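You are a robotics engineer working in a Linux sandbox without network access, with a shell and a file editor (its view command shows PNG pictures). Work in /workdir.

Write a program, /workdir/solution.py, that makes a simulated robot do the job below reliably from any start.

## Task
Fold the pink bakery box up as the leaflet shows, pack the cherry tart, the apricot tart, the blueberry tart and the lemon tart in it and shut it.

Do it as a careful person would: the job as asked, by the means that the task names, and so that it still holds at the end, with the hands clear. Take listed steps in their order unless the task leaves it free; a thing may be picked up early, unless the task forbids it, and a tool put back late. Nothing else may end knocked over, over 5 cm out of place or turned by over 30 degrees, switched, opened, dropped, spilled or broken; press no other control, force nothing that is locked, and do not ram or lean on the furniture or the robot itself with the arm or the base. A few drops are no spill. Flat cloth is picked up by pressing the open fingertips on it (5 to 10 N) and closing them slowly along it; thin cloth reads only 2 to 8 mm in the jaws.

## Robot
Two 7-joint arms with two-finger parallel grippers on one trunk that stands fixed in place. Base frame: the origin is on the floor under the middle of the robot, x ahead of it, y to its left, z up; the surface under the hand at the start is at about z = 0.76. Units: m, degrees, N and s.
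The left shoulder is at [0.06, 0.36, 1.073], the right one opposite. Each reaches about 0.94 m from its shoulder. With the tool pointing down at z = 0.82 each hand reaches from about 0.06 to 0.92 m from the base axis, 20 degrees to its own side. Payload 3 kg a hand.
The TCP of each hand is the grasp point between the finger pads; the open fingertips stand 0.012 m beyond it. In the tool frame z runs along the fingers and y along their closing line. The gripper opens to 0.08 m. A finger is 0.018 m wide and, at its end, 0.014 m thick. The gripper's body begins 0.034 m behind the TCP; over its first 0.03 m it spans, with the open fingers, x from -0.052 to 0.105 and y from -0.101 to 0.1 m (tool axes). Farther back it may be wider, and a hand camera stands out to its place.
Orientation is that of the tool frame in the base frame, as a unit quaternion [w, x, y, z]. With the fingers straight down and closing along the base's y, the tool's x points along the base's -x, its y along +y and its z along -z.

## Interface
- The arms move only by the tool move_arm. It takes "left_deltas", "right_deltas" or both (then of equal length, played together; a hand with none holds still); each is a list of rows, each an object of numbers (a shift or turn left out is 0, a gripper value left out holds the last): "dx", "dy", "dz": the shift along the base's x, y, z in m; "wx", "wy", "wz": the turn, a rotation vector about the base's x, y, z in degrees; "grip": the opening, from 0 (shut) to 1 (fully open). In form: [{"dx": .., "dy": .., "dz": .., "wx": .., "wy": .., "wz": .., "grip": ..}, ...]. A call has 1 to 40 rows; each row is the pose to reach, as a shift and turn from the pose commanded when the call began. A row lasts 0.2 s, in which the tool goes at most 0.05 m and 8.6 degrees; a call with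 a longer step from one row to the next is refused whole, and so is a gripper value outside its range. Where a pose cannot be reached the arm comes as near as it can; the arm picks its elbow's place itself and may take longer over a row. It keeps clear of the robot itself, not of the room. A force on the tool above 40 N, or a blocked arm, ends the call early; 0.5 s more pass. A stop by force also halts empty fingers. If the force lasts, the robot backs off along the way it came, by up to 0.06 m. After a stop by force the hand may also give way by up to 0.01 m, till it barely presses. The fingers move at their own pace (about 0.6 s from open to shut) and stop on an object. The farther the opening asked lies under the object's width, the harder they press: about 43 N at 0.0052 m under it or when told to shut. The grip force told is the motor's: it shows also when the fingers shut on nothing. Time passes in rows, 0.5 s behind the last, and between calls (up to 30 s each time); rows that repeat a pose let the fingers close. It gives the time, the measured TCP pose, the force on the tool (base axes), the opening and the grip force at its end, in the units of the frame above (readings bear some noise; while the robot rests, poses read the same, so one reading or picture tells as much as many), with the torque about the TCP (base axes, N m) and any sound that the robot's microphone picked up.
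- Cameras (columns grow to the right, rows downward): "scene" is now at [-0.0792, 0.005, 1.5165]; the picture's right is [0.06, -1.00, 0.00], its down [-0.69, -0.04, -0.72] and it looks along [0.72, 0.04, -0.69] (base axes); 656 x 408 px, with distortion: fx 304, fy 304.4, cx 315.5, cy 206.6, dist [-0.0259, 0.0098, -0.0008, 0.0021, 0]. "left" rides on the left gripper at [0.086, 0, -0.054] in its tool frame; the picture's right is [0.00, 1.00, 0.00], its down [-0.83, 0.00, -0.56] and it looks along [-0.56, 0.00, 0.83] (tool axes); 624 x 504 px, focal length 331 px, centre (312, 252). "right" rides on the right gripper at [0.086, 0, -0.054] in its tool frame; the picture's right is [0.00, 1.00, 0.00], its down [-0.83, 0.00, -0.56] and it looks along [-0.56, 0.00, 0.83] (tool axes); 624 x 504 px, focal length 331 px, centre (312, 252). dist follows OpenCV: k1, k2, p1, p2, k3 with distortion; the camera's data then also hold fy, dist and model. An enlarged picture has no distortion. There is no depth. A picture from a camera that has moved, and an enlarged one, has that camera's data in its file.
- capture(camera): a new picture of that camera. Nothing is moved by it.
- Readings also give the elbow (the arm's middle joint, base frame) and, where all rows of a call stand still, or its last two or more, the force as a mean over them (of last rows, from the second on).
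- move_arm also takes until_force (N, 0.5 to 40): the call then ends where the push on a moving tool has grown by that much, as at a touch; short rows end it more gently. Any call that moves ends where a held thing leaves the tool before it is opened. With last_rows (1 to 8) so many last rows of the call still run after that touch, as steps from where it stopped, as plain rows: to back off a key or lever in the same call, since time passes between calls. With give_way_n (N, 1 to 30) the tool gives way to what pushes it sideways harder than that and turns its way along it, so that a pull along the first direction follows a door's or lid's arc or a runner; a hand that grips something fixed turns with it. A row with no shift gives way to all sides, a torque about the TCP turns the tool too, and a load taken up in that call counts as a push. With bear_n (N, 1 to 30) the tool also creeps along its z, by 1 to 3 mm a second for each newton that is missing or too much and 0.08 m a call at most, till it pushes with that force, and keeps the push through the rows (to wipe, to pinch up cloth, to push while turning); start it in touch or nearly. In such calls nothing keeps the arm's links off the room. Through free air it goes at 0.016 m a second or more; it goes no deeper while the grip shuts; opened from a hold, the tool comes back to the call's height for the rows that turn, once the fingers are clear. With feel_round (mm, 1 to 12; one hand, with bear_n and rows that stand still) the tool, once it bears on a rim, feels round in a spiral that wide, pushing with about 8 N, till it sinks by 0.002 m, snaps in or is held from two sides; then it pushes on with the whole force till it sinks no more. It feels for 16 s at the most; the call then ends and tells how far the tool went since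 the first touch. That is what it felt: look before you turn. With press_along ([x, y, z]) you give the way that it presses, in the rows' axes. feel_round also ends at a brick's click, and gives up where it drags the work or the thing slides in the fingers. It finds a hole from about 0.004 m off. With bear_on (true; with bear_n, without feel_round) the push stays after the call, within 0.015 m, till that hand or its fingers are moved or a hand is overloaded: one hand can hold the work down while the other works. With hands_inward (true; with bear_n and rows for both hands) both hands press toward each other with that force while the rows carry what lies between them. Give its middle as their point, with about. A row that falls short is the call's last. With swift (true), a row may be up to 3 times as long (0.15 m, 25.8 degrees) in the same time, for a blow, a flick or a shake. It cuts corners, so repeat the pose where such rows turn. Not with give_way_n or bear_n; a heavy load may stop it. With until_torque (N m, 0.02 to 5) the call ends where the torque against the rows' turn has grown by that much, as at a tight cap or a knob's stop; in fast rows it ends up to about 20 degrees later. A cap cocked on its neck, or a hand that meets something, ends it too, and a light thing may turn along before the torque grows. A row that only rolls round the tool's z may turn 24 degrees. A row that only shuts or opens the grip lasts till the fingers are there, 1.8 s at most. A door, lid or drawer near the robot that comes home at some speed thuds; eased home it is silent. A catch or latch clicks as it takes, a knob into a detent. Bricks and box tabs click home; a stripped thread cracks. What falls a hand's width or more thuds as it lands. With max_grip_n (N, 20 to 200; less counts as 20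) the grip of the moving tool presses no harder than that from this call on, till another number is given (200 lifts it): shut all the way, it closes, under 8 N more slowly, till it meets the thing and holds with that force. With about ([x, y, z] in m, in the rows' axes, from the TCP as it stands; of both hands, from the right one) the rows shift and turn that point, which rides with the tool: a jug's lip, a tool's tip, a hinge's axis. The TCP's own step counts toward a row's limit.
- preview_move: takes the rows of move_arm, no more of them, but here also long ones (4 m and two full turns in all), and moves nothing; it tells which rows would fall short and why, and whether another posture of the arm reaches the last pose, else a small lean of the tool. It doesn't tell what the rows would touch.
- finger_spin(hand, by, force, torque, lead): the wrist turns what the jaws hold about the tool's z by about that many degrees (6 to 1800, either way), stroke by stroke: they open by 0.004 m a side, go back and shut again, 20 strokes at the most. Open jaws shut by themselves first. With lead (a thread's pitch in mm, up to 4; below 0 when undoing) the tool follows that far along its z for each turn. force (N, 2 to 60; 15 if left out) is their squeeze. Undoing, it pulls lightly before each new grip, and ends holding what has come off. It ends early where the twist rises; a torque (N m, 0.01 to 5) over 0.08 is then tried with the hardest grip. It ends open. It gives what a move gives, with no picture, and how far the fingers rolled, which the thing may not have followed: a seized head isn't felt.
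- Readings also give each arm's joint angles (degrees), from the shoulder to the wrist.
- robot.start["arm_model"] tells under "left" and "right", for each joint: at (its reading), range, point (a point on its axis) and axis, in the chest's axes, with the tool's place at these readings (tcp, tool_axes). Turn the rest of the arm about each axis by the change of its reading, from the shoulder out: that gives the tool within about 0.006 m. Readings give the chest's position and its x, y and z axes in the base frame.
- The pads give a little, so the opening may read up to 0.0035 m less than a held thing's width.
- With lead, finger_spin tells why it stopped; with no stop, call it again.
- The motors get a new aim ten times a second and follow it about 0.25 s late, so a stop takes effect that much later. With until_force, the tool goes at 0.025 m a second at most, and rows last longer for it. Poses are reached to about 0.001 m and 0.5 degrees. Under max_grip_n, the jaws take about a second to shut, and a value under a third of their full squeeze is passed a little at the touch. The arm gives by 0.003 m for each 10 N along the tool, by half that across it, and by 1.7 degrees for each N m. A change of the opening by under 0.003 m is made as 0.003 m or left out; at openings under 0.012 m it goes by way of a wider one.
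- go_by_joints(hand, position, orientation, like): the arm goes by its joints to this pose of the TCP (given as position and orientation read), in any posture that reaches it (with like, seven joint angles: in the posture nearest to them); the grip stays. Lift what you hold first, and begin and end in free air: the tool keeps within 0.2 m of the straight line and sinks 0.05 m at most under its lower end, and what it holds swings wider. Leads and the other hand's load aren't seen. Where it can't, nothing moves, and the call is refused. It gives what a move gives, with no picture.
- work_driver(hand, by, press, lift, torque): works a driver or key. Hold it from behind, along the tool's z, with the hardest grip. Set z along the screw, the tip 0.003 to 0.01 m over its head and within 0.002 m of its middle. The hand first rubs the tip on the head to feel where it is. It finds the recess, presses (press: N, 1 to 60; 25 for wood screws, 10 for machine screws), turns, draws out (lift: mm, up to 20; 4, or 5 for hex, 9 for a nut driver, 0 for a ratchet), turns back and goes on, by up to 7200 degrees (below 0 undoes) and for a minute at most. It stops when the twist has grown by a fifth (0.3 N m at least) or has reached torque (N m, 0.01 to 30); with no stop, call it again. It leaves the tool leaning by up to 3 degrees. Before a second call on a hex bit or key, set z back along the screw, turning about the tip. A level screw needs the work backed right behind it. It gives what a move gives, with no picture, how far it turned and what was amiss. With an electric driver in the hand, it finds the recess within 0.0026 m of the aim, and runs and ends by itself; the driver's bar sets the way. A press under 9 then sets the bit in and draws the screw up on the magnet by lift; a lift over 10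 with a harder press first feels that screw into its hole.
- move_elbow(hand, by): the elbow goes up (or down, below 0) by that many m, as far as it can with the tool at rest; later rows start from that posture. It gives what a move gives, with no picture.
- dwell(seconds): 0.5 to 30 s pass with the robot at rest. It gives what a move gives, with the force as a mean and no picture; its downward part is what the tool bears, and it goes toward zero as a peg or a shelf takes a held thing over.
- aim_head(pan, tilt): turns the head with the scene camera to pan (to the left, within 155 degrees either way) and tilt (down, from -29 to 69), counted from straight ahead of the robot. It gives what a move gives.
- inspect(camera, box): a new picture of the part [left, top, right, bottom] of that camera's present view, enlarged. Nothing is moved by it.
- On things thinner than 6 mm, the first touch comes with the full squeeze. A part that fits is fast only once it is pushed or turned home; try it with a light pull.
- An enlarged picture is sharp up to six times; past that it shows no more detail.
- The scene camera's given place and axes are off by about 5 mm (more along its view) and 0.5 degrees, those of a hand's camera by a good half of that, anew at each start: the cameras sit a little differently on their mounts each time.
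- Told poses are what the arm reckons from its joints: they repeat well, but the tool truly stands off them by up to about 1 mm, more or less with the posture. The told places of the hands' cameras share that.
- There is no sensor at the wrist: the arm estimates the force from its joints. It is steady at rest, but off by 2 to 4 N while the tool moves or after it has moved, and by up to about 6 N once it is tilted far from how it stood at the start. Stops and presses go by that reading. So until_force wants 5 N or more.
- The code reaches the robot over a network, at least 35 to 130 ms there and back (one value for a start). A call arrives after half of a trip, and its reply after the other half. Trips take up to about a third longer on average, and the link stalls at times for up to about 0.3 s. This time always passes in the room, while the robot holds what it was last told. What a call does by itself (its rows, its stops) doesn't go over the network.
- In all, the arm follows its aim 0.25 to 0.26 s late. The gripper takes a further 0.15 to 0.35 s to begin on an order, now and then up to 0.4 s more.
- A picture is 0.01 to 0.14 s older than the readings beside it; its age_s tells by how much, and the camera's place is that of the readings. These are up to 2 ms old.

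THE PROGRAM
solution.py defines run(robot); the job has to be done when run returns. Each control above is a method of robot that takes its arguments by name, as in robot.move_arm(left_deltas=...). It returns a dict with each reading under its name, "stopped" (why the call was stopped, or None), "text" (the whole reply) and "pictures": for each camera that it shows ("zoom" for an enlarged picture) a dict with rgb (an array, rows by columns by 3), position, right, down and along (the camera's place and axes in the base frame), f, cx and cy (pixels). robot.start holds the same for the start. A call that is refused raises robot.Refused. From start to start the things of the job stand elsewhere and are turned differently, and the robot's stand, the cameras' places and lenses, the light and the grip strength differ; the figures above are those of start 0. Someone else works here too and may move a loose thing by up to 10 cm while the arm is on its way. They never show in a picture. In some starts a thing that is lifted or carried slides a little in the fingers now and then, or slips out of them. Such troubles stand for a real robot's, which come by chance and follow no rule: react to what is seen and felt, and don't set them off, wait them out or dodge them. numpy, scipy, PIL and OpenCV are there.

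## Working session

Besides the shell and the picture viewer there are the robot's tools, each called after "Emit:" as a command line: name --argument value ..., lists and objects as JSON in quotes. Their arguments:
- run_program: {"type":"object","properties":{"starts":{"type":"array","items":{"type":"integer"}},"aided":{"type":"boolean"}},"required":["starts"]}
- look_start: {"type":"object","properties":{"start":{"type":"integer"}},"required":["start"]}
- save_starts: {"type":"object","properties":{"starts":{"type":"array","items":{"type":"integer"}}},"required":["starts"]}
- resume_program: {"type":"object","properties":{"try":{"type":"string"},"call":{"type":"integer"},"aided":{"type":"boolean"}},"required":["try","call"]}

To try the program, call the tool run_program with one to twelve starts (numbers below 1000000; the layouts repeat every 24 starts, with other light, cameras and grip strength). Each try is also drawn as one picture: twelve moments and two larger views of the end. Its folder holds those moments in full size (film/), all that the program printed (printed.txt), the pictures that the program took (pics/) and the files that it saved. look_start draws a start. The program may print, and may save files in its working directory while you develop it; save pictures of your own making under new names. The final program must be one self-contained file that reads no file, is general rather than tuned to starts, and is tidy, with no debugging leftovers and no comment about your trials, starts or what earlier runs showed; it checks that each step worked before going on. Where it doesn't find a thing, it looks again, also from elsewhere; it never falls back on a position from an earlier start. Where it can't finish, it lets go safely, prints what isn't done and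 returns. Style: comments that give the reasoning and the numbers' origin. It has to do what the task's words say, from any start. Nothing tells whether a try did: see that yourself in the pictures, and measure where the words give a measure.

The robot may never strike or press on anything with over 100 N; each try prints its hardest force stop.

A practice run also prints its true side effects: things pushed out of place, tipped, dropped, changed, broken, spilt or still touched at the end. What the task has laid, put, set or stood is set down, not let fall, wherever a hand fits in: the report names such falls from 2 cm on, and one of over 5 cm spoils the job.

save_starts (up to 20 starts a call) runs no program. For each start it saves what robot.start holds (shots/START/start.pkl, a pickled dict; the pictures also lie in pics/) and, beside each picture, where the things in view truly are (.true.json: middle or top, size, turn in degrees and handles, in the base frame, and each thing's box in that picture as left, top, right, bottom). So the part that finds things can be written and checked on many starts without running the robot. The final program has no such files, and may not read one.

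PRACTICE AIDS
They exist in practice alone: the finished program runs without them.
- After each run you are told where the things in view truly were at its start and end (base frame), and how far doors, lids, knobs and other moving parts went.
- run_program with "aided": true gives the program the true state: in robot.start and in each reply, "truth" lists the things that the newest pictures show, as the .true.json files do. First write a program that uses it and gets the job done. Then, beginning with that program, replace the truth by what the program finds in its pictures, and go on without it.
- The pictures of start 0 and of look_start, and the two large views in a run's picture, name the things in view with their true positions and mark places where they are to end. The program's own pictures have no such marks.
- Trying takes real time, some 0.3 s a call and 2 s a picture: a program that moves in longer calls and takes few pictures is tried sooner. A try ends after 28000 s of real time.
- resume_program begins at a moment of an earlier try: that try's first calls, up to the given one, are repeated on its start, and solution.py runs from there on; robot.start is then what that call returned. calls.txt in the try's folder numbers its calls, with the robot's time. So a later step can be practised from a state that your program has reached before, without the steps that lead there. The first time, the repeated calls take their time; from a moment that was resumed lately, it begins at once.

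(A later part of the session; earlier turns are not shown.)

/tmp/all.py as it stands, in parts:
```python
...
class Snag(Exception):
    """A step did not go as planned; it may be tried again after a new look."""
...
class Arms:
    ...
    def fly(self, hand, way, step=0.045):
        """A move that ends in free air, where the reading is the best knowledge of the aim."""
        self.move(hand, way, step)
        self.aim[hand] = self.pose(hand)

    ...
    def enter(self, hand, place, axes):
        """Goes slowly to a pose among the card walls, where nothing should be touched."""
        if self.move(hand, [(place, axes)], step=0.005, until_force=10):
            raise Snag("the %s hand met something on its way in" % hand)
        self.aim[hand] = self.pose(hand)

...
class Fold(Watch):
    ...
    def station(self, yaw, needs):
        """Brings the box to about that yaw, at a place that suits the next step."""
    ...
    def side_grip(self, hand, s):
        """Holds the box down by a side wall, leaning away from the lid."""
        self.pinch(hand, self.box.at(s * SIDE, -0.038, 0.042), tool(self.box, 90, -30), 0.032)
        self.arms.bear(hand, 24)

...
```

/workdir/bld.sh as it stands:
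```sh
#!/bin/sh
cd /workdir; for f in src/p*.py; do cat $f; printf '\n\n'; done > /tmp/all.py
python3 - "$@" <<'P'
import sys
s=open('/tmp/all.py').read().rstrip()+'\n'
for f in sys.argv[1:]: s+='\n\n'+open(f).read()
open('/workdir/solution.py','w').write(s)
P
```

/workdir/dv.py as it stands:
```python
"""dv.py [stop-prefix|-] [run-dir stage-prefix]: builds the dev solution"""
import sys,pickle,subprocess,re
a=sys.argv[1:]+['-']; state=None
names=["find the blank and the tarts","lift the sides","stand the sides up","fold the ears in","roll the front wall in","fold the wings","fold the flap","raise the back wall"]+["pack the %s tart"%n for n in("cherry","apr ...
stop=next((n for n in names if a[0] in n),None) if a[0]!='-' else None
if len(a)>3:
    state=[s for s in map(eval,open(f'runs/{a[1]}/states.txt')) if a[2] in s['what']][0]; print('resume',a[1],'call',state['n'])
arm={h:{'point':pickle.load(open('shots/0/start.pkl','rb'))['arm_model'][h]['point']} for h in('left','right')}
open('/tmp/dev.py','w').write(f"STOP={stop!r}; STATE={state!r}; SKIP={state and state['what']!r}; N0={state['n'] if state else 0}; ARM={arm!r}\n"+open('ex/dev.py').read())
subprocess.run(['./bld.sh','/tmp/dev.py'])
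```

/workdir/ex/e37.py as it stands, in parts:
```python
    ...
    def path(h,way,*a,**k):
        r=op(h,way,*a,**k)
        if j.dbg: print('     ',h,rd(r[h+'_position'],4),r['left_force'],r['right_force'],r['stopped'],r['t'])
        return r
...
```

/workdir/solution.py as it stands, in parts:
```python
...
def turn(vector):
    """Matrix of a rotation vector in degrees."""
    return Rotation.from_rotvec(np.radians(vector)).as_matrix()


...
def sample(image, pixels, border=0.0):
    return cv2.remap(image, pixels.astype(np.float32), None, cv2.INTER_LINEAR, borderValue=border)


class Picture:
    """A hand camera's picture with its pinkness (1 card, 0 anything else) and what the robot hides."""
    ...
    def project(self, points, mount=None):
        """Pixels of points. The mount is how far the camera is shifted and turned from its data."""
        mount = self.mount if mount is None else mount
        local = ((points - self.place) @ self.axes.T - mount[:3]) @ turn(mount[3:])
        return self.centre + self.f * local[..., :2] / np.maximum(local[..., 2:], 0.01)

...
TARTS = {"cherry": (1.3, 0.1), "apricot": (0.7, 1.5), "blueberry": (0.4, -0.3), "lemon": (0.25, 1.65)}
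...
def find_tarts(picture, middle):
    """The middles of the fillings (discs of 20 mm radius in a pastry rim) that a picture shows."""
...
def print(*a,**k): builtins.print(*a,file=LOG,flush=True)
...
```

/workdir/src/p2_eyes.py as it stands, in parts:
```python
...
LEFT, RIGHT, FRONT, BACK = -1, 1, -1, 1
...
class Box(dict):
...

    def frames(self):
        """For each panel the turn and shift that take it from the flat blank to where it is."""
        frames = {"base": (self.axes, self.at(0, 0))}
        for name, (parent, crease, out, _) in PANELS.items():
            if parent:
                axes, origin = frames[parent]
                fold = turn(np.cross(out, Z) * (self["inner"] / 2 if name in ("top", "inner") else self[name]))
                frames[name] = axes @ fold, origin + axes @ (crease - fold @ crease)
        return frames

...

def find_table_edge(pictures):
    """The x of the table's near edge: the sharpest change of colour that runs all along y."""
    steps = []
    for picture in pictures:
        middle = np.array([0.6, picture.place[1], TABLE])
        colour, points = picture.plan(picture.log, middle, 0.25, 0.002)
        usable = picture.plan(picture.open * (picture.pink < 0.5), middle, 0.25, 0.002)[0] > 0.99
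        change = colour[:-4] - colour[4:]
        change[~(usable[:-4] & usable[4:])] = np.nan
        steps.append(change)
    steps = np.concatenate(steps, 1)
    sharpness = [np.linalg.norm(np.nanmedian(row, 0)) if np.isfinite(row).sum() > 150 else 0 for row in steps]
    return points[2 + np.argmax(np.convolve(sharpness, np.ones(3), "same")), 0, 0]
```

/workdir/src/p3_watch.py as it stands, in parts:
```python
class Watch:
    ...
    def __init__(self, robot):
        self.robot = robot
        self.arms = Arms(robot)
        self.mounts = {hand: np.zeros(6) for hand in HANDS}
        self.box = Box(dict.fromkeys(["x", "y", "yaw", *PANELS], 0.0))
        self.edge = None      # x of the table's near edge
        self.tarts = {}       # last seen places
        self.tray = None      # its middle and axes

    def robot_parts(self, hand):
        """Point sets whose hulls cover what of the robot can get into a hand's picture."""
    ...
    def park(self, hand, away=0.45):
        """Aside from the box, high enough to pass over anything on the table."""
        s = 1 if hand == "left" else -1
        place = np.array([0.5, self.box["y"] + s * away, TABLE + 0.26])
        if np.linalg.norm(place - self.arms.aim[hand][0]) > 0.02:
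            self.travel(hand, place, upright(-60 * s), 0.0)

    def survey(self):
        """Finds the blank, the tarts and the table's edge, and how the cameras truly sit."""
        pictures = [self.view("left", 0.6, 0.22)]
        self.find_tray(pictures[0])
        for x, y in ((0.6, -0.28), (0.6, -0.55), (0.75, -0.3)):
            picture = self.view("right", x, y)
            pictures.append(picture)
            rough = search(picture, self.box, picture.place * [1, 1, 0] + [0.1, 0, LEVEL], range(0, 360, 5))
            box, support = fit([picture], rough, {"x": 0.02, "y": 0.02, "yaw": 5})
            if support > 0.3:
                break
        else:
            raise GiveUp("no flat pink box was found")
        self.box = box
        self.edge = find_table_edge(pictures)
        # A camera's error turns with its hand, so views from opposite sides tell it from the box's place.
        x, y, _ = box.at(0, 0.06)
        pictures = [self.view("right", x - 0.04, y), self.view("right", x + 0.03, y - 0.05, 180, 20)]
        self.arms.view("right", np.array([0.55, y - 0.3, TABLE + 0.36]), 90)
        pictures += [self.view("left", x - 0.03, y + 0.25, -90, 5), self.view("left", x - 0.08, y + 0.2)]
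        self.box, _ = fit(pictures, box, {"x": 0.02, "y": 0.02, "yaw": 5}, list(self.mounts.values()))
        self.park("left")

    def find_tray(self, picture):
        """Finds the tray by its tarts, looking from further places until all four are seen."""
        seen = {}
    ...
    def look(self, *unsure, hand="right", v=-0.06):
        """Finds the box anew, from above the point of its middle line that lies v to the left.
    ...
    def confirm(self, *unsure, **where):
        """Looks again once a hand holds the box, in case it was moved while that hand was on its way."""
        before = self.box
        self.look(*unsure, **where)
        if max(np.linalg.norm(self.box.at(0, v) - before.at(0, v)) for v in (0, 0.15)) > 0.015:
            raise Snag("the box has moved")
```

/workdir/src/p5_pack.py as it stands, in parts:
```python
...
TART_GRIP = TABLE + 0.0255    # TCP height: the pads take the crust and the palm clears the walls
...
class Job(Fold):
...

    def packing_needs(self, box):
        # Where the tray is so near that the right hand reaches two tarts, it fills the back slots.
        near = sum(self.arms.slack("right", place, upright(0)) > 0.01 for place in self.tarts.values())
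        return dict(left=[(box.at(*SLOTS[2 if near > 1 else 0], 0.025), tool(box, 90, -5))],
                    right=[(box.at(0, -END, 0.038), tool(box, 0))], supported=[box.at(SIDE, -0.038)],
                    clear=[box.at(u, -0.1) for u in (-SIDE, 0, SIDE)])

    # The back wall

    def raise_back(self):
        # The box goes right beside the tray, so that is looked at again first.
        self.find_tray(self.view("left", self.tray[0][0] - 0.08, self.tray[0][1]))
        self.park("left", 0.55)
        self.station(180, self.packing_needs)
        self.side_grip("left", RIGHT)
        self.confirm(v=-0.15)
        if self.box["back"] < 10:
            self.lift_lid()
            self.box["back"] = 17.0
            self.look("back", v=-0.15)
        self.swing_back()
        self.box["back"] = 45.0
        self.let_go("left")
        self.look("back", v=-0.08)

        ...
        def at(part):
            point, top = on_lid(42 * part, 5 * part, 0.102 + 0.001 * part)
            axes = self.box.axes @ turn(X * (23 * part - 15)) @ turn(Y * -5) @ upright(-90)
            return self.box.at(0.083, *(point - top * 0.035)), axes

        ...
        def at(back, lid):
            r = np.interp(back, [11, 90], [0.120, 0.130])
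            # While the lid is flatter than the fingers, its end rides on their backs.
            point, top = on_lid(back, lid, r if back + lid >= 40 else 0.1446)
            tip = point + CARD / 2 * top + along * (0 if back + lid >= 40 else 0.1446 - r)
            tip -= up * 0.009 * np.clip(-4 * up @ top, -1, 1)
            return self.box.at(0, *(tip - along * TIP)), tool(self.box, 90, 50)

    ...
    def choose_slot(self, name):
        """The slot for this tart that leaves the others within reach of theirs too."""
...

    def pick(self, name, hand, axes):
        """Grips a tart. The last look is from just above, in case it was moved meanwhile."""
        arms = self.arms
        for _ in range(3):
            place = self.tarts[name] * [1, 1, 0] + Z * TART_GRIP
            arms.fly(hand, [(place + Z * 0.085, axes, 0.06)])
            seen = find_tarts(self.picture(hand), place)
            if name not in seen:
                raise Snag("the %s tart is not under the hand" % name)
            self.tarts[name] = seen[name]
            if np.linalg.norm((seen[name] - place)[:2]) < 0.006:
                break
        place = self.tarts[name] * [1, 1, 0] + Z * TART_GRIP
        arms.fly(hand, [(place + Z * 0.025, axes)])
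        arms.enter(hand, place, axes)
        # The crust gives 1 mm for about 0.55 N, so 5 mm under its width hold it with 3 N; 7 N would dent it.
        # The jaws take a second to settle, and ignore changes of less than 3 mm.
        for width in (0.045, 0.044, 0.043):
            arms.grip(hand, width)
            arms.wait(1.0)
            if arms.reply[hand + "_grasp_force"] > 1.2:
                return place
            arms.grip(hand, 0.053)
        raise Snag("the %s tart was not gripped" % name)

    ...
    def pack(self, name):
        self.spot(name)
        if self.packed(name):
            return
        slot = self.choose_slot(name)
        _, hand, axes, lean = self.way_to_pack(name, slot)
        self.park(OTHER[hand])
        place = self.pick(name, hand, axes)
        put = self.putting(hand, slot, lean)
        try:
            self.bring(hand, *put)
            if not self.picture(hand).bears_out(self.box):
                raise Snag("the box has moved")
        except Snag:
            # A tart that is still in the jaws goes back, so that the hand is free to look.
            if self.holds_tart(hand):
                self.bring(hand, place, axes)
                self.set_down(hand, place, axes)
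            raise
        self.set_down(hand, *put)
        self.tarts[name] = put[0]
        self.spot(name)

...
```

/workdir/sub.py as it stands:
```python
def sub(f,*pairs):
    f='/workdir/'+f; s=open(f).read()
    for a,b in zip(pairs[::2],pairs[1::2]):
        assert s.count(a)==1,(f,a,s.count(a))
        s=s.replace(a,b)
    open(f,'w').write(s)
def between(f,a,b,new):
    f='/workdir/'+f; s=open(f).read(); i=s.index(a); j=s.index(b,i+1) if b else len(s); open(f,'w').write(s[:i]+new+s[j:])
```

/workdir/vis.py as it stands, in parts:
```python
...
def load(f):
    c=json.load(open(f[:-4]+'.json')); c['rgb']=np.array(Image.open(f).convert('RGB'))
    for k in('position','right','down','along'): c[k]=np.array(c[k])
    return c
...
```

```bash
cd /workdir; for s in 20 9 5 14; do echo == $s; cat runs/066_start$s/log.txt | sed -E "s/\['stopped in (row .).*/\1 LEFT/" | cut -c1-80 | tr '\n' '|' | sed -E 's/ +/ /g; s/\|(cherry|apricot|blueberry|lemon) 0.085/\n\1 0.085/g'; echo; done
```

```text
== 20
cherry 0.085 [-1.2 1.3]|cherry 0.025 [1.2 1.1]| B 0.0515 0.3 11.0| B 0.0468 5.8 12.0| B 0.0455 2.5 13.0| B settled 0.0455 2.3 14.6| >> 15 l go<_run_code<_run_module_as_main row 5 LEFT| C 0.039 13.8 17.5| C settled 0.0452 1.7 19.1
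apricot 0.085 [-2.2 2.2]|apricot 0.025 [-0.1 2.1]| B 0.0523 0.1 28.5| B 0.0486 1.4 29.5| >> 26 l grip<go<_run_code<_run_module_as_main row 2 LEFT| B 0.0445 3.3 30.7| B settled 0.0445 3.5 32.3| >> 29 l go<_run_code<_run_module_as_main row 5 LEFT| C 0.0445 2.9 35.8| C settled 0.0445 3.1 37.4
blueberry 0.085 [-1.8 3.2]|blueberry 0.025 False| B 0.0525 0.2 47.0| B 0.0486 0.4 48.6| >> 40 l grip<go<_run_code<_run_module_as_main row 2 LEFT| B 0.0445 3.3 49.8| B settled 0.0445 3.3 51.5| >> 43 l go<_run_code<_run_module_as_main row 5 LEFT| C 0.039 13.8 54.5| C settled 0.0452 2.2 56.1
lemon 0.085 [-1.9 1.7]|lemon 0.025 [0.2 3.1]| B 0.0523 0.2 64.9| >> 53 l grip<go<_run_code<_run_module_as_main row 2 LEFT| B 0.0484 1.1 66.3| >> 54 l grip<go<_run_code<_run_module_as_main row 2 LEFT| B 0.0442 3.2 67.7| B settled 0.0442 3.3 69.4| >> 57 l go<_run_code<_run_module_as_main row 5 LEFT| C 0.0445 2.9 72.7| C settled 0.0445 3.2 74.3|END t 77.5 calls 60|
== 9
cherry 0.085 [0.5 0.2]|cherry 0.025 [2.1 0.6]| B 0.0522 0.1 13.7| >> 11 l grip<go<_run_code<_run_module_as_main row 2 LEFT| B 0.0484 0.2 15.1| >> 12 l grip<go<_run_code<_run_module_as_main row 2 LEFT| B 0.045 2.1 16.5| B settled 0.045 1.8 18.1| >> 15 l go<_run_code<_run_module_as_main row 5 LEFT| C 0.0448 2.1 21.6| C settled 0.0448 2.6 23.2
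apricot 0.085 [-0.8 0.7]|apricot 0.025 [1.7 1.1]| B 0.0518 0.1 34.1| B 0.0468 2.9 35.6| B 0.0452 2.7 37.5| B settled 0.0452 2.2 39.1| C 0.0452 3.0 42.6| C settled 0.0452 2.7 44.2
blueberry 0.085 [-0.5 0.4]|blueberry 0.025 False| B 0.0522 0.1 53.4| B 0.0484 0.3 54.9| >> 40 l grip<go<_run_code<_run_module_as_main row 2 LEFT| B 0.0448 1.8 56.3| B settled 0.0448 2.2 57.9| >> 43 l go<_run_code<_run_module_as_main row 5 LEFT| C 0.045 2.3 60.9| C settled 0.045 2.1 62.5
lemon 0.085 [-1.3 -0.1]|lemon 0.025 [ 3.2 -1.9]| B 0.052 0.1 71.7| B 0.048 0.3 72.8| >> 54 l grip<go<_run_code<_run_module_as_main row 2 LEFT| B 0.0446 2.0 74.0| B settled 0.0448 2.5 75.6| C 0.0452 1.9 84.0| C settled 0.0452 2.3 85.6|END t 88.8 calls 60|
== 5
cherry 0.085 [-0.6 3.7]|cherry 0.025 [-0. 4.1]| B 0.0522 0.1 10.3| >> 9 l grip<go<_run_code<_run_module_as_main row 2 LEFT| B 0.0482 1.0 11.7| >> 10 l grip<go<_run_code<_run_module_as_main row 2 LEFT| B 0.0389 13.4 13.0| B settled 0.0407 17.6 14.6| >> 13 l go<_run_code<_run_module_as_main row 5 LEFT| C 0.0436 3.7 17.4| C settled 0.0436 3.4 19.0
apricot 0.085 [-1.2 3.3]|apricot 0.025 [-0.4 2.9]| B 0.0526 0.1 27.6| B 0.049 1.5 29.1| >> 24 l grip<go<_run_code<_run_module_as_main row 2 LEFT| B 0.0439 3.8 30.3| B settled 0.0439 4.1 31.9| >> 27 l go<_run_code<_run_module_as_main row 5 LEFT| C 0.0436 3.7 34.7| C settled 0.0436 4.5 36.3
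blueberry 0.085 [-1.2 3.2]|blueberry 0.025 False| B 0.0515 0.3 45.2| B 0.0472 1.9 46.1| >> 38 l grip<go<_run_code<_run_module_as_main row 2 LEFT| B 0.045 3.4 47.4| B settled 0.045 3.2 49.0| >> 41 l go<_run_code<_run_module_as_main row 5 LEFT| C 0.0443 3.9 51.9| C settled 0.0443 3.6 53.5
lemon 0.085 [-1.9 3.3]|lemon 0.025 [-1. 3.1]| B 0.0522 0.1 63.9| >> 51 l grip<go<_run_code<_run_module_as_main row 2 LEFT| B 0.0486 0.8 65.4| >> 52 l grip<go<_run_code<_run_module_as_main row 2 LEFT| B 0.0439 4.1 66.5| B settled 0.0436 4.5 68.1| >> 55 l go<_run_code<_run_module_as_main row 5 LEFT| C 0.0389 12.5 71.2| C settled 0.0418 21.3 72.8|END t 76.0 calls 58|
== 14
cherry 0.085 [ 2.1 -4.1]|cherry 0.025 [ 0.6 -4.1]| B 0.0517 0.1 8.0| B 0.0471 2.2 9.0| >> 10 l grip<go<_run_code<_run_module_as_main row 2 LEFT| B 0.0396 12.2 10.2| B settled 0.0453 1.7 11.7| >> 13 l go<_run_code<_run_module_as_main row 5 LEFT| C 0.0451 2.7 15.3| C settled 0.0451 2.7 16.9
apricot 0.085 [ 2.1 -2.9]|apricot 0.025 [ 1.4 -3.8]| B 0.0519 0.0 25.7| B 0.0471 1.7 27.1| >> 24 l grip<go<_run_code<_run_module_as_main row 2 LEFT| B 0.0451 2.7 28.4| B settled 0.0451 3.2 30.0| C 0.0451 2.8 33.3| C settled 0.0453 3.0 34.9
blueberry 0.085 [ 1.7 -2.8]|blueberry 0.025 False| B 0.0521 0.1 43.5| B 0.0484 1.3 44.4| B 0.0453 3.0 45.8| B settled 0.0453 2.4 47.4| >> 41 l go<_run_code<_run_module_as_main row 5 LEFT| C 0.0396 12.1 50.5| C settled 0.0455 1.2 52.1
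lemon 0.085 [ 2.1 -3.4]|lemon 0.025 [-0.5 -3.8]| B 0.0526 0.1 61.1| B 0.0491 1.6 62.0| B 0.0451 3.7 63.4| B settled 0.0451 3.2 65.0| >> 55 l go<_run_code<_run_module_as_main row 5 LEFT| C 0.0449 4.1 68.8| C settled 0.0449 3.3 70.4|END t 73.5 calls 58|
```

```bash
cd /workdir; ./bld.sh; cat > /tmp/t7.py <<'E'
import sys,glob,pickle; sys.path.insert(0,'/workdir')
from solution import *
from PIL import Image
ims=[]
for s in (20,9,5,14):
    fs=sorted(glob.glob(f'/workdir/runs/066_start{s}/v*.pkl'))
    for f in fs[-8:][5:6]+fs[-8:][3:4]:
        d=pickle.load(open(f,'rb')); p=Picture(d['shot'],d['mount'],d['parts'])
        im=p.rgb.copy(); im[p.open<.5]=(im[p.open<.5]*.5+[0,80,0]).astype(np.uint8); ims.append(cv2.resize(im,None,fx=.6,fy=.6))
Image.fromarray(np.vstack([np.hstack(ims[0::2]),np.hstack(ims[1::2])])).save('/tmp/m.png')
E
python3 /tmp/t7.py
```

```text
(no output)
```

View /tmp/m.png

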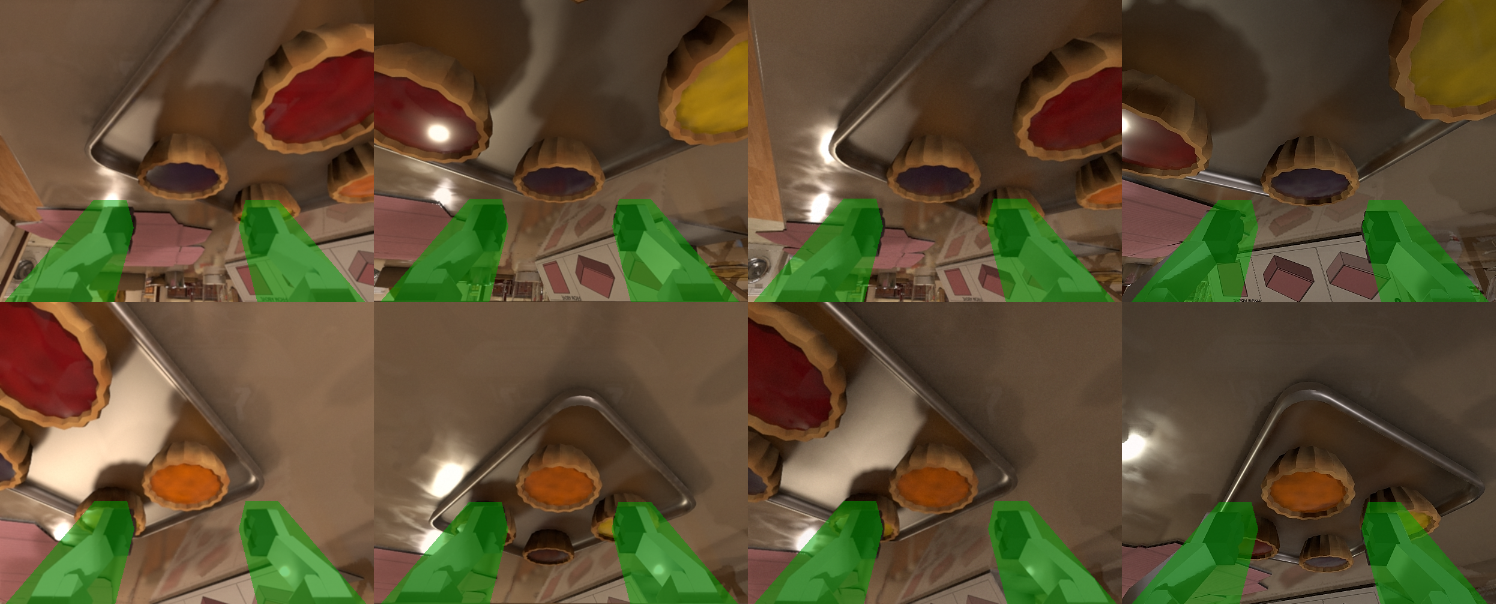

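```bash
cd /workdir; cat > /tmp/t8.py <<'E'
import sys,glob,pickle; sys.path.insert(0,'/workdir')
from solution import *
def rim(p,place):
    ring=place+0.0225*np.array([turn(Z*a)@X for a in range(0,360,10)])
    return sample(-np.diff(p.log),p.project(ring)[None])[0]
for s in (20,9,5,14):
    fs=sorted(glob.glob(f'/workdir/runs/066_start{s}/v*.pkl'))[-8:]
    for k,name in enumerate(TARTS):
        ps=[]
        for f in fs[2*k:2*k+2]:
            d=pickle.load(open(f,'rb')); ps.append(Picture(d['shot'],d['mount'],d['parts']))
        place=find_tarts(ps[0],ps[0].place)[name]
        a=np.median(rim(ps[0],place),0)
        def sc(q): return (np.linalg.norm(rim(ps[1],q)-a,axis=1)<.17).mean()
        def s2(q): return (rim(ps[1],q)[:,1]>.7*a[1]).mean()
        print(s,name,a.round(2),np.median(rim(ps[1],place),0).round(2),'%.2f'%sc(place),[round(max(sc(place+r*turn(Z*w)@X) for w in range(0,360,30)),2) for r in (.01,.02,.035)],'| %.2f'%s2(place),[round(max(s2(place+r*turn(Z*w)@X) for w in range(0,360,30)),2) for r in (.01,.02,.035)])
E
python3 /tmp/t8.py
```

```text
20 cherry [0.4  0.57] [0.39 0.56] 1.00 [np.float64(0.56), np.float64(0.39), np.float64(0.39)] | 1.00 [np.float64(0.61), np.float64(0.42), np.float64(0.39)]
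20 apricot [0.4  0.57] [0.4  0.56] 1.00 [np.float64(0.5), np.float64(0.47), np.float64(0.47)] | 1.00 [np.float64(0.83), np.float64(0.81), np.float64(0.64)]
20 blueberry [0.39 0.55] [0.4  0.55] 1.00 [np.float64(0.61), np.float64(0.44), np.float64(0.64)] | 1.00 [np.float64(0.61), np.float64(0.47), np.float64(0.67)]
20 lemon [0.4  0.58] [0.4  0.57] 1.00 [np.float64(0.42), np.float64(0.25), np.float64(0.25)] | 1.00 [np.float64(0.78), np.float64(0.58), np.float64(0.58)]
9 cherry [0.4  0.59] [0.38 0.57] 1.00 [np.float64(0.36), np.float64(0.31), np.float64(0.22)] | 1.00 [np.float64(0.44), np.float64(0.31), np.float64(0.28)]
9 apricot [0.41 0.58] [0.38 0.56] 1.00 [np.float64(0.5), np.float64(0.47), np.float64(0.33)] | 1.00 [np.float64(0.81), np.float64(0.81), np.float64(0.61)]
9 blueberry [0.39 0.57] [0.39 0.56] 1.00 [np.float64(0.53), np.float64(0.33), np.float64(0.36)] | 1.00 [np.float64(0.53), np.float64(0.33), np.float64(0.36)]
9 lemon [0.4  0.59] [0.37 0.54] 1.00 [np.float64(0.56), np.float64(0.42), np.float64(0.47)] | 1.00 [np.float64(0.86), np.float64(0.78), np.float64(0.67)]
5 cherry [0.39 0.57] [0.38 0.55] 1.00 [np.float64(0.47), np.float64(0.39), np.float64(0.33)] | 1.00 [np.float64(0.58), np.float64(0.42), np.float64(0.39)]
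5 apricot [0.4  0.57] [0.41 0.56] 1.00 [np.float64(0.53), np.float64(0.47), np.float64(0.36)] | 1.00 [np.float64(0.89), np.float64(0.81), np.float64(0.56)]
5 blueberry [0.38 0.55] [0.37 0.56] 1.00 [np.float64(0.58), np.float64(0.47), np.float64(0.61)] | 1.00 [np.float64(0.58), np.float64(0.47), np.float64(0.67)]
5 lemon [0.39 0.59] [0.4  0.58] 1.00 [np.float64(0.36), np.float64(0.22), np.float64(0.22)] | 1.00 [np.float64(0.78), np.float64(0.56), np.float64(0.5)]
14 cherry [0.34 0.49] [0.38 0.52] 0.67 [np.float64(0.39), np.float64(0.28), np.float64(0.25)] | 0.94 [np.float64(0.42), np.float64(0.28), np.float64(0.25)]
14 apricot [0.35 0.53] [0.38 0.55] 0.56 [np.float64(0.58), np.float64(0.33), np.float64(0.47)] | 1.00 [np.float64(1.0), np.float64(0.72), np.float64(0.64)]
14 blueberry [0.33 0.52] [0.35 0.47] 0.86 [np.float64(0.58), np.float64(0.42), np.float64(0.47)] | 0.89 [np.float64(0.61), np.float64(0.39), np.float64(0.42)]
14 lemon [0.33 0.55] [0.31 0.59] 0.56 [np.float64(0.5), np.float64(0.28), np.float64(0.42)] | 1.00 [np.float64(1.0), np.float64(0.64), np.float64(0.64)]
```

```bash
cd /workdir; cat > /tmp/e1.py <<'E'
from sub import *
sub('src/p2_eyes.py','''def find_table_edge(''','''def rim_colours(picture, place):
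    """log(green / blue) all round the pastry rim of a tart, if it is at place."""
    ring = place + 0.0225 * np.array([turn(Z * angle) @ X for angle in range(0, 360, 10)])
    return -np.diff(sample(picture.log, picture.project(ring)[None]))[0, :, 1]


def find_table_edge(''')
between('src/p5_pack.py','    def pick(self','        # The crust gives','''    def pick(self, name, hand, axes):
        """Grips a tart, watching it on the way down in case it is moved meanwhile."""
        arms = self.arms
        arms.fly(hand, [(self.tarts[name] * [1, 1, 0] + Z * (TART_GRIP + 0.085), axes, 0.06)])
        picture = self.picture(hand)
        seen = find_tarts(picture, self.tarts[name]).get(name)
        if seen is None or np.linalg.norm(seen - self.tarts[name]) > 0.012:
            raise Snag("the %s tart is not under the hand" % name)
        place = seen * [1, 1, 0] + Z * TART_GRIP
        arms.fly(hand, [(place + Z * 0.025, axes)])
        # From this low a filling may show only glare, so the last look goes by the rim.
        if (rim_colours(self.picture(hand), seen) > 0.7 * np.median(rim_colours(picture, seen))).mean() < 0.6:
            raise Snag("the %s tart has moved" % name)
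        arms.enter(hand, place, axes)
''')
sub('src/p5_pack.py','''    def packing_needs(self, box):''','''    packing_place = None    # the box as it was when it had been put there

    def packing_needs(self, box):''',
'''    # The back wall
''','''    def keep_station(self):
        """Puts the box beside the tray, unless it still stands where it was put for packing."""
        if self.packing_place is None or self.box.apart(self.packing_place) > 0.02:
            self.park("left", 0.55)
            self.station(180, self.packing_needs)
            self.packing_place = self.box

    # The back wall
''',
'''        self.park("left", 0.55)
        self.station(180, self.packing_needs)
        self.side_grip("left", RIGHT)''','''        self.keep_station()
        self.park("left", 0.55)
        self.side_grip("left", RIGHT)''',
'''            return
        slot = self.choose_slot(name)''','''            return
        self.keep_station()
        slot = self.choose_slot(name)''',
'''        self.station(180, self.packing_needs)
        self.park("left")
        self.look("back", v=-0.08)
        # The left''','''        self.park("left")
        self.look("back", v=-0.08)
        self.keep_station()
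        # The left''')
sub('src/p2_eyes.py','''    def frames(self):''','''    def apart(self, other):
        """How far the base or the lid lies from where it does with another box."""
        return max(np.linalg.norm(self.at(0, v) - other.at(0, v)) for v in (0, 0.15))

    def frames(self):''')
sub('src/p3_watch.py','''max(np.linalg.norm(self.box.at(0, v) - before.at(0, v)) for v in (0, 0.15)) > 0.015''','''self.box.apart(before) > 0.015''')
E
PYTHONPATH=. python3 /tmp/e1.py; grep -n "def raise_back" -A22 src/p5_pack.py
```

```text
33:    def raise_back(self):
34-        # The box goes right beside the tray, so that is looked at again first.
35-        self.find_tray(self.view("left", self.tray[0][0] - 0.08, self.tray[0][1]))
36-        self.keep_station()
37-        self.park("left", 0.55)
38-        self.side_grip("left", RIGHT)
39-        self.confirm(v=-0.15)
40-        if self.box["back"] < 10:
41-            self.lift_lid()
42-            self.box["back"] = 17.0
43-            self.look("back", v=-0.15)
44-        self.swing_back()
45-        self.box["back"] = 45.0
46-        self.let_go("left")
47-        self.look("back", v=-0.08)
48-
49-    def lift_lid(self):
50-        """Takes the lid by its near wing and swings it up round the back wall's crease, far enough that
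51-        a finger fits under it afterwards."""
52-        def at(part):
53-            point, top = on_lid(42 * part, 5 * part, 0.102 + 0.001 * part)
54-            axes = self.box.axes @ turn(X * (23 * part - 15)) @ turn(Y * -5) @ upright(-90)
55-            return self.box.at(0.083, *(point - top * 0.035)), axes
```

```bash
cd /workdir; cat > /tmp/e1.py <<'E'
from sub import *
sub('src/p5_pack.py','''    packing_place = None    # the box as it was when it had been put there

''','','''        self.keep_station()
        self.park("left", 0.55)
''','''        self.keep_station()
''')
sub('src/p3_watch.py','''        self.tray = None      # its middle and axes
''','''        self.tray = None      # its middle and axes
        self.packing_place = None    # the box as it stood when it had been put beside the tray
''')
E
PYTHONPATH=. python3 /tmp/e1.py; ./bld.sh; python3 mock.py 0 19 | tail -8; python3 dv.py -
```

```text
## 0 [0.686, -0.222, 0.761] 2.0 edge 0.552 tray [0.694 0.313]
   drag [ 0.104 -0.237  2.   ]   carry [ 0.074 -0.257  0.   ]   carry [   0.114   -0.062 -180.   ]
      ch (-0.035, 0.034) 0.014 left 5 -50Traceback (most recent call last):
  File "/workdir/mock.py", line 54, in <module>
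    print('\n##',k,B['centre'],B['yaw'],'edge',EDGE,'tray',np.mean([*TT.values()],0)[:2]); F=Fake(k); t0=time.time(); run(F); print('\n  t',round(F.t),'cpu',round(time.time()-t0))
                                                                                                                      ~~~^^^
  File "<string>", line 1491, in run
  File "<string>", line 1472, in attempt
  File "<string>", line 1457, in <lambda>
  File "<string>", line 1369, in pack
  File "<string>", line 1322, in pick
  File "<string>", line 503, in rim_colours
AttributeError: type object 'P' has no attribute 'log'
```

```bash
cd /workdir; grep -n "find_tarts" mock.py | cut -c1-200; sed -i '0,/^\(.*\)find_tarts *=/s//rim_colours=lambda p,q: np.ones(36)\n\1find_tarts=/' mock.py; grep -n "rim_colours" mock.py | cut -c1-200; ./bld.sh; python3 mock.py 0 19 2>&1| tail -12; python3 dv.py -
```

```text
38:def find_tarts(p,m): return dict(F.job.tarts)
   drag [ 0.104 -0.237  2.   ]   carry [ 0.074 -0.257  0.   ]   carry [   0.114   -0.062 -180.   ]
      ch (-0.035, 0.034) 0.014 left 5 -50Traceback (most recent call last):
  File "/workdir/mock.py", line 54, in <module>
    print('\n##',k,B['centre'],B['yaw'],'edge',EDGE,'tray',np.mean([*TT.values()],0)[:2]); F=Fake(k); t0=time.time(); run(F); print('\n  t',round(F.t),'cpu',round(time.time()-t0))
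                                                                                                                      ~~~^^^
  File "<string>", line 1491, in run
  File "<string>", line 1472, in attempt
  File "<string>", line 1457, in <lambda>
  File "<string>", line 1369, in pack
  File "<string>", line 1322, in pick
  File "<string>", line 503, in rim_colours
AttributeError: type object 'P' has no attribute 'log'
```

```bash
cd /workdir; sed -i '38a def rim_colours(p,q): return np.ones(36)' mock.py; ./bld.sh; python3 mock.py 0 19 2>&1| tail -12; python3 dv.py -; tail -c 300 solution.py
```

```text
## 0 [0.686, -0.222, 0.761] 2.0 edge 0.552 tray [0.694 0.313]
   drag [ 0.104 -0.237  2.   ]   carry [ 0.074 -0.257  0.   ]   carry [   0.114   -0.062 -180.   ]
      ch (-0.035, 0.034) 0.014 left 5 -50 ap (0.035, -0.028) 0.015 left 0 -50 bl (-0.035, -0.028) 0.015 left 0 -90 le (0.035, 0.034) 0.015 left 0 -90
  t 818 cpu 4

## 19 [0.768, -0.326, 0.761] 153.0 edge 0.552 tray [ 0.746 -0.008]
   drag [  0.076  -0.286 153.   ]   carry [  0.025  -0.412 -66.575]   carry [ 0.1   -0.382 10.   ]   carry [ 0.08  -0.437  0.   ]   carry [  0.09   -0.197 180.   ]
      ch (-0.035, 0.034) 0.013 right 0 60 ap (-0.035, -0.028) 0.013 right 0 60 bl (0.035, 0.034) 0.013 left 15 -30 le (0.035, -0.028) 0.014 left 5 -80
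  t 867 cpu 5
()}; self.tray=tuple(map(np.array,STATE['tray']))
            for h in HANDS: self.mounts[h][:]=STATE['mounts'][h]
        Job.__init__=_i
    else: spy=Spy(robot)
    try: _run(spy)
    except Exception:
        import traceback; print(traceback.format_exc())
    print('END t',spy.t,'calls',spy.n)
```

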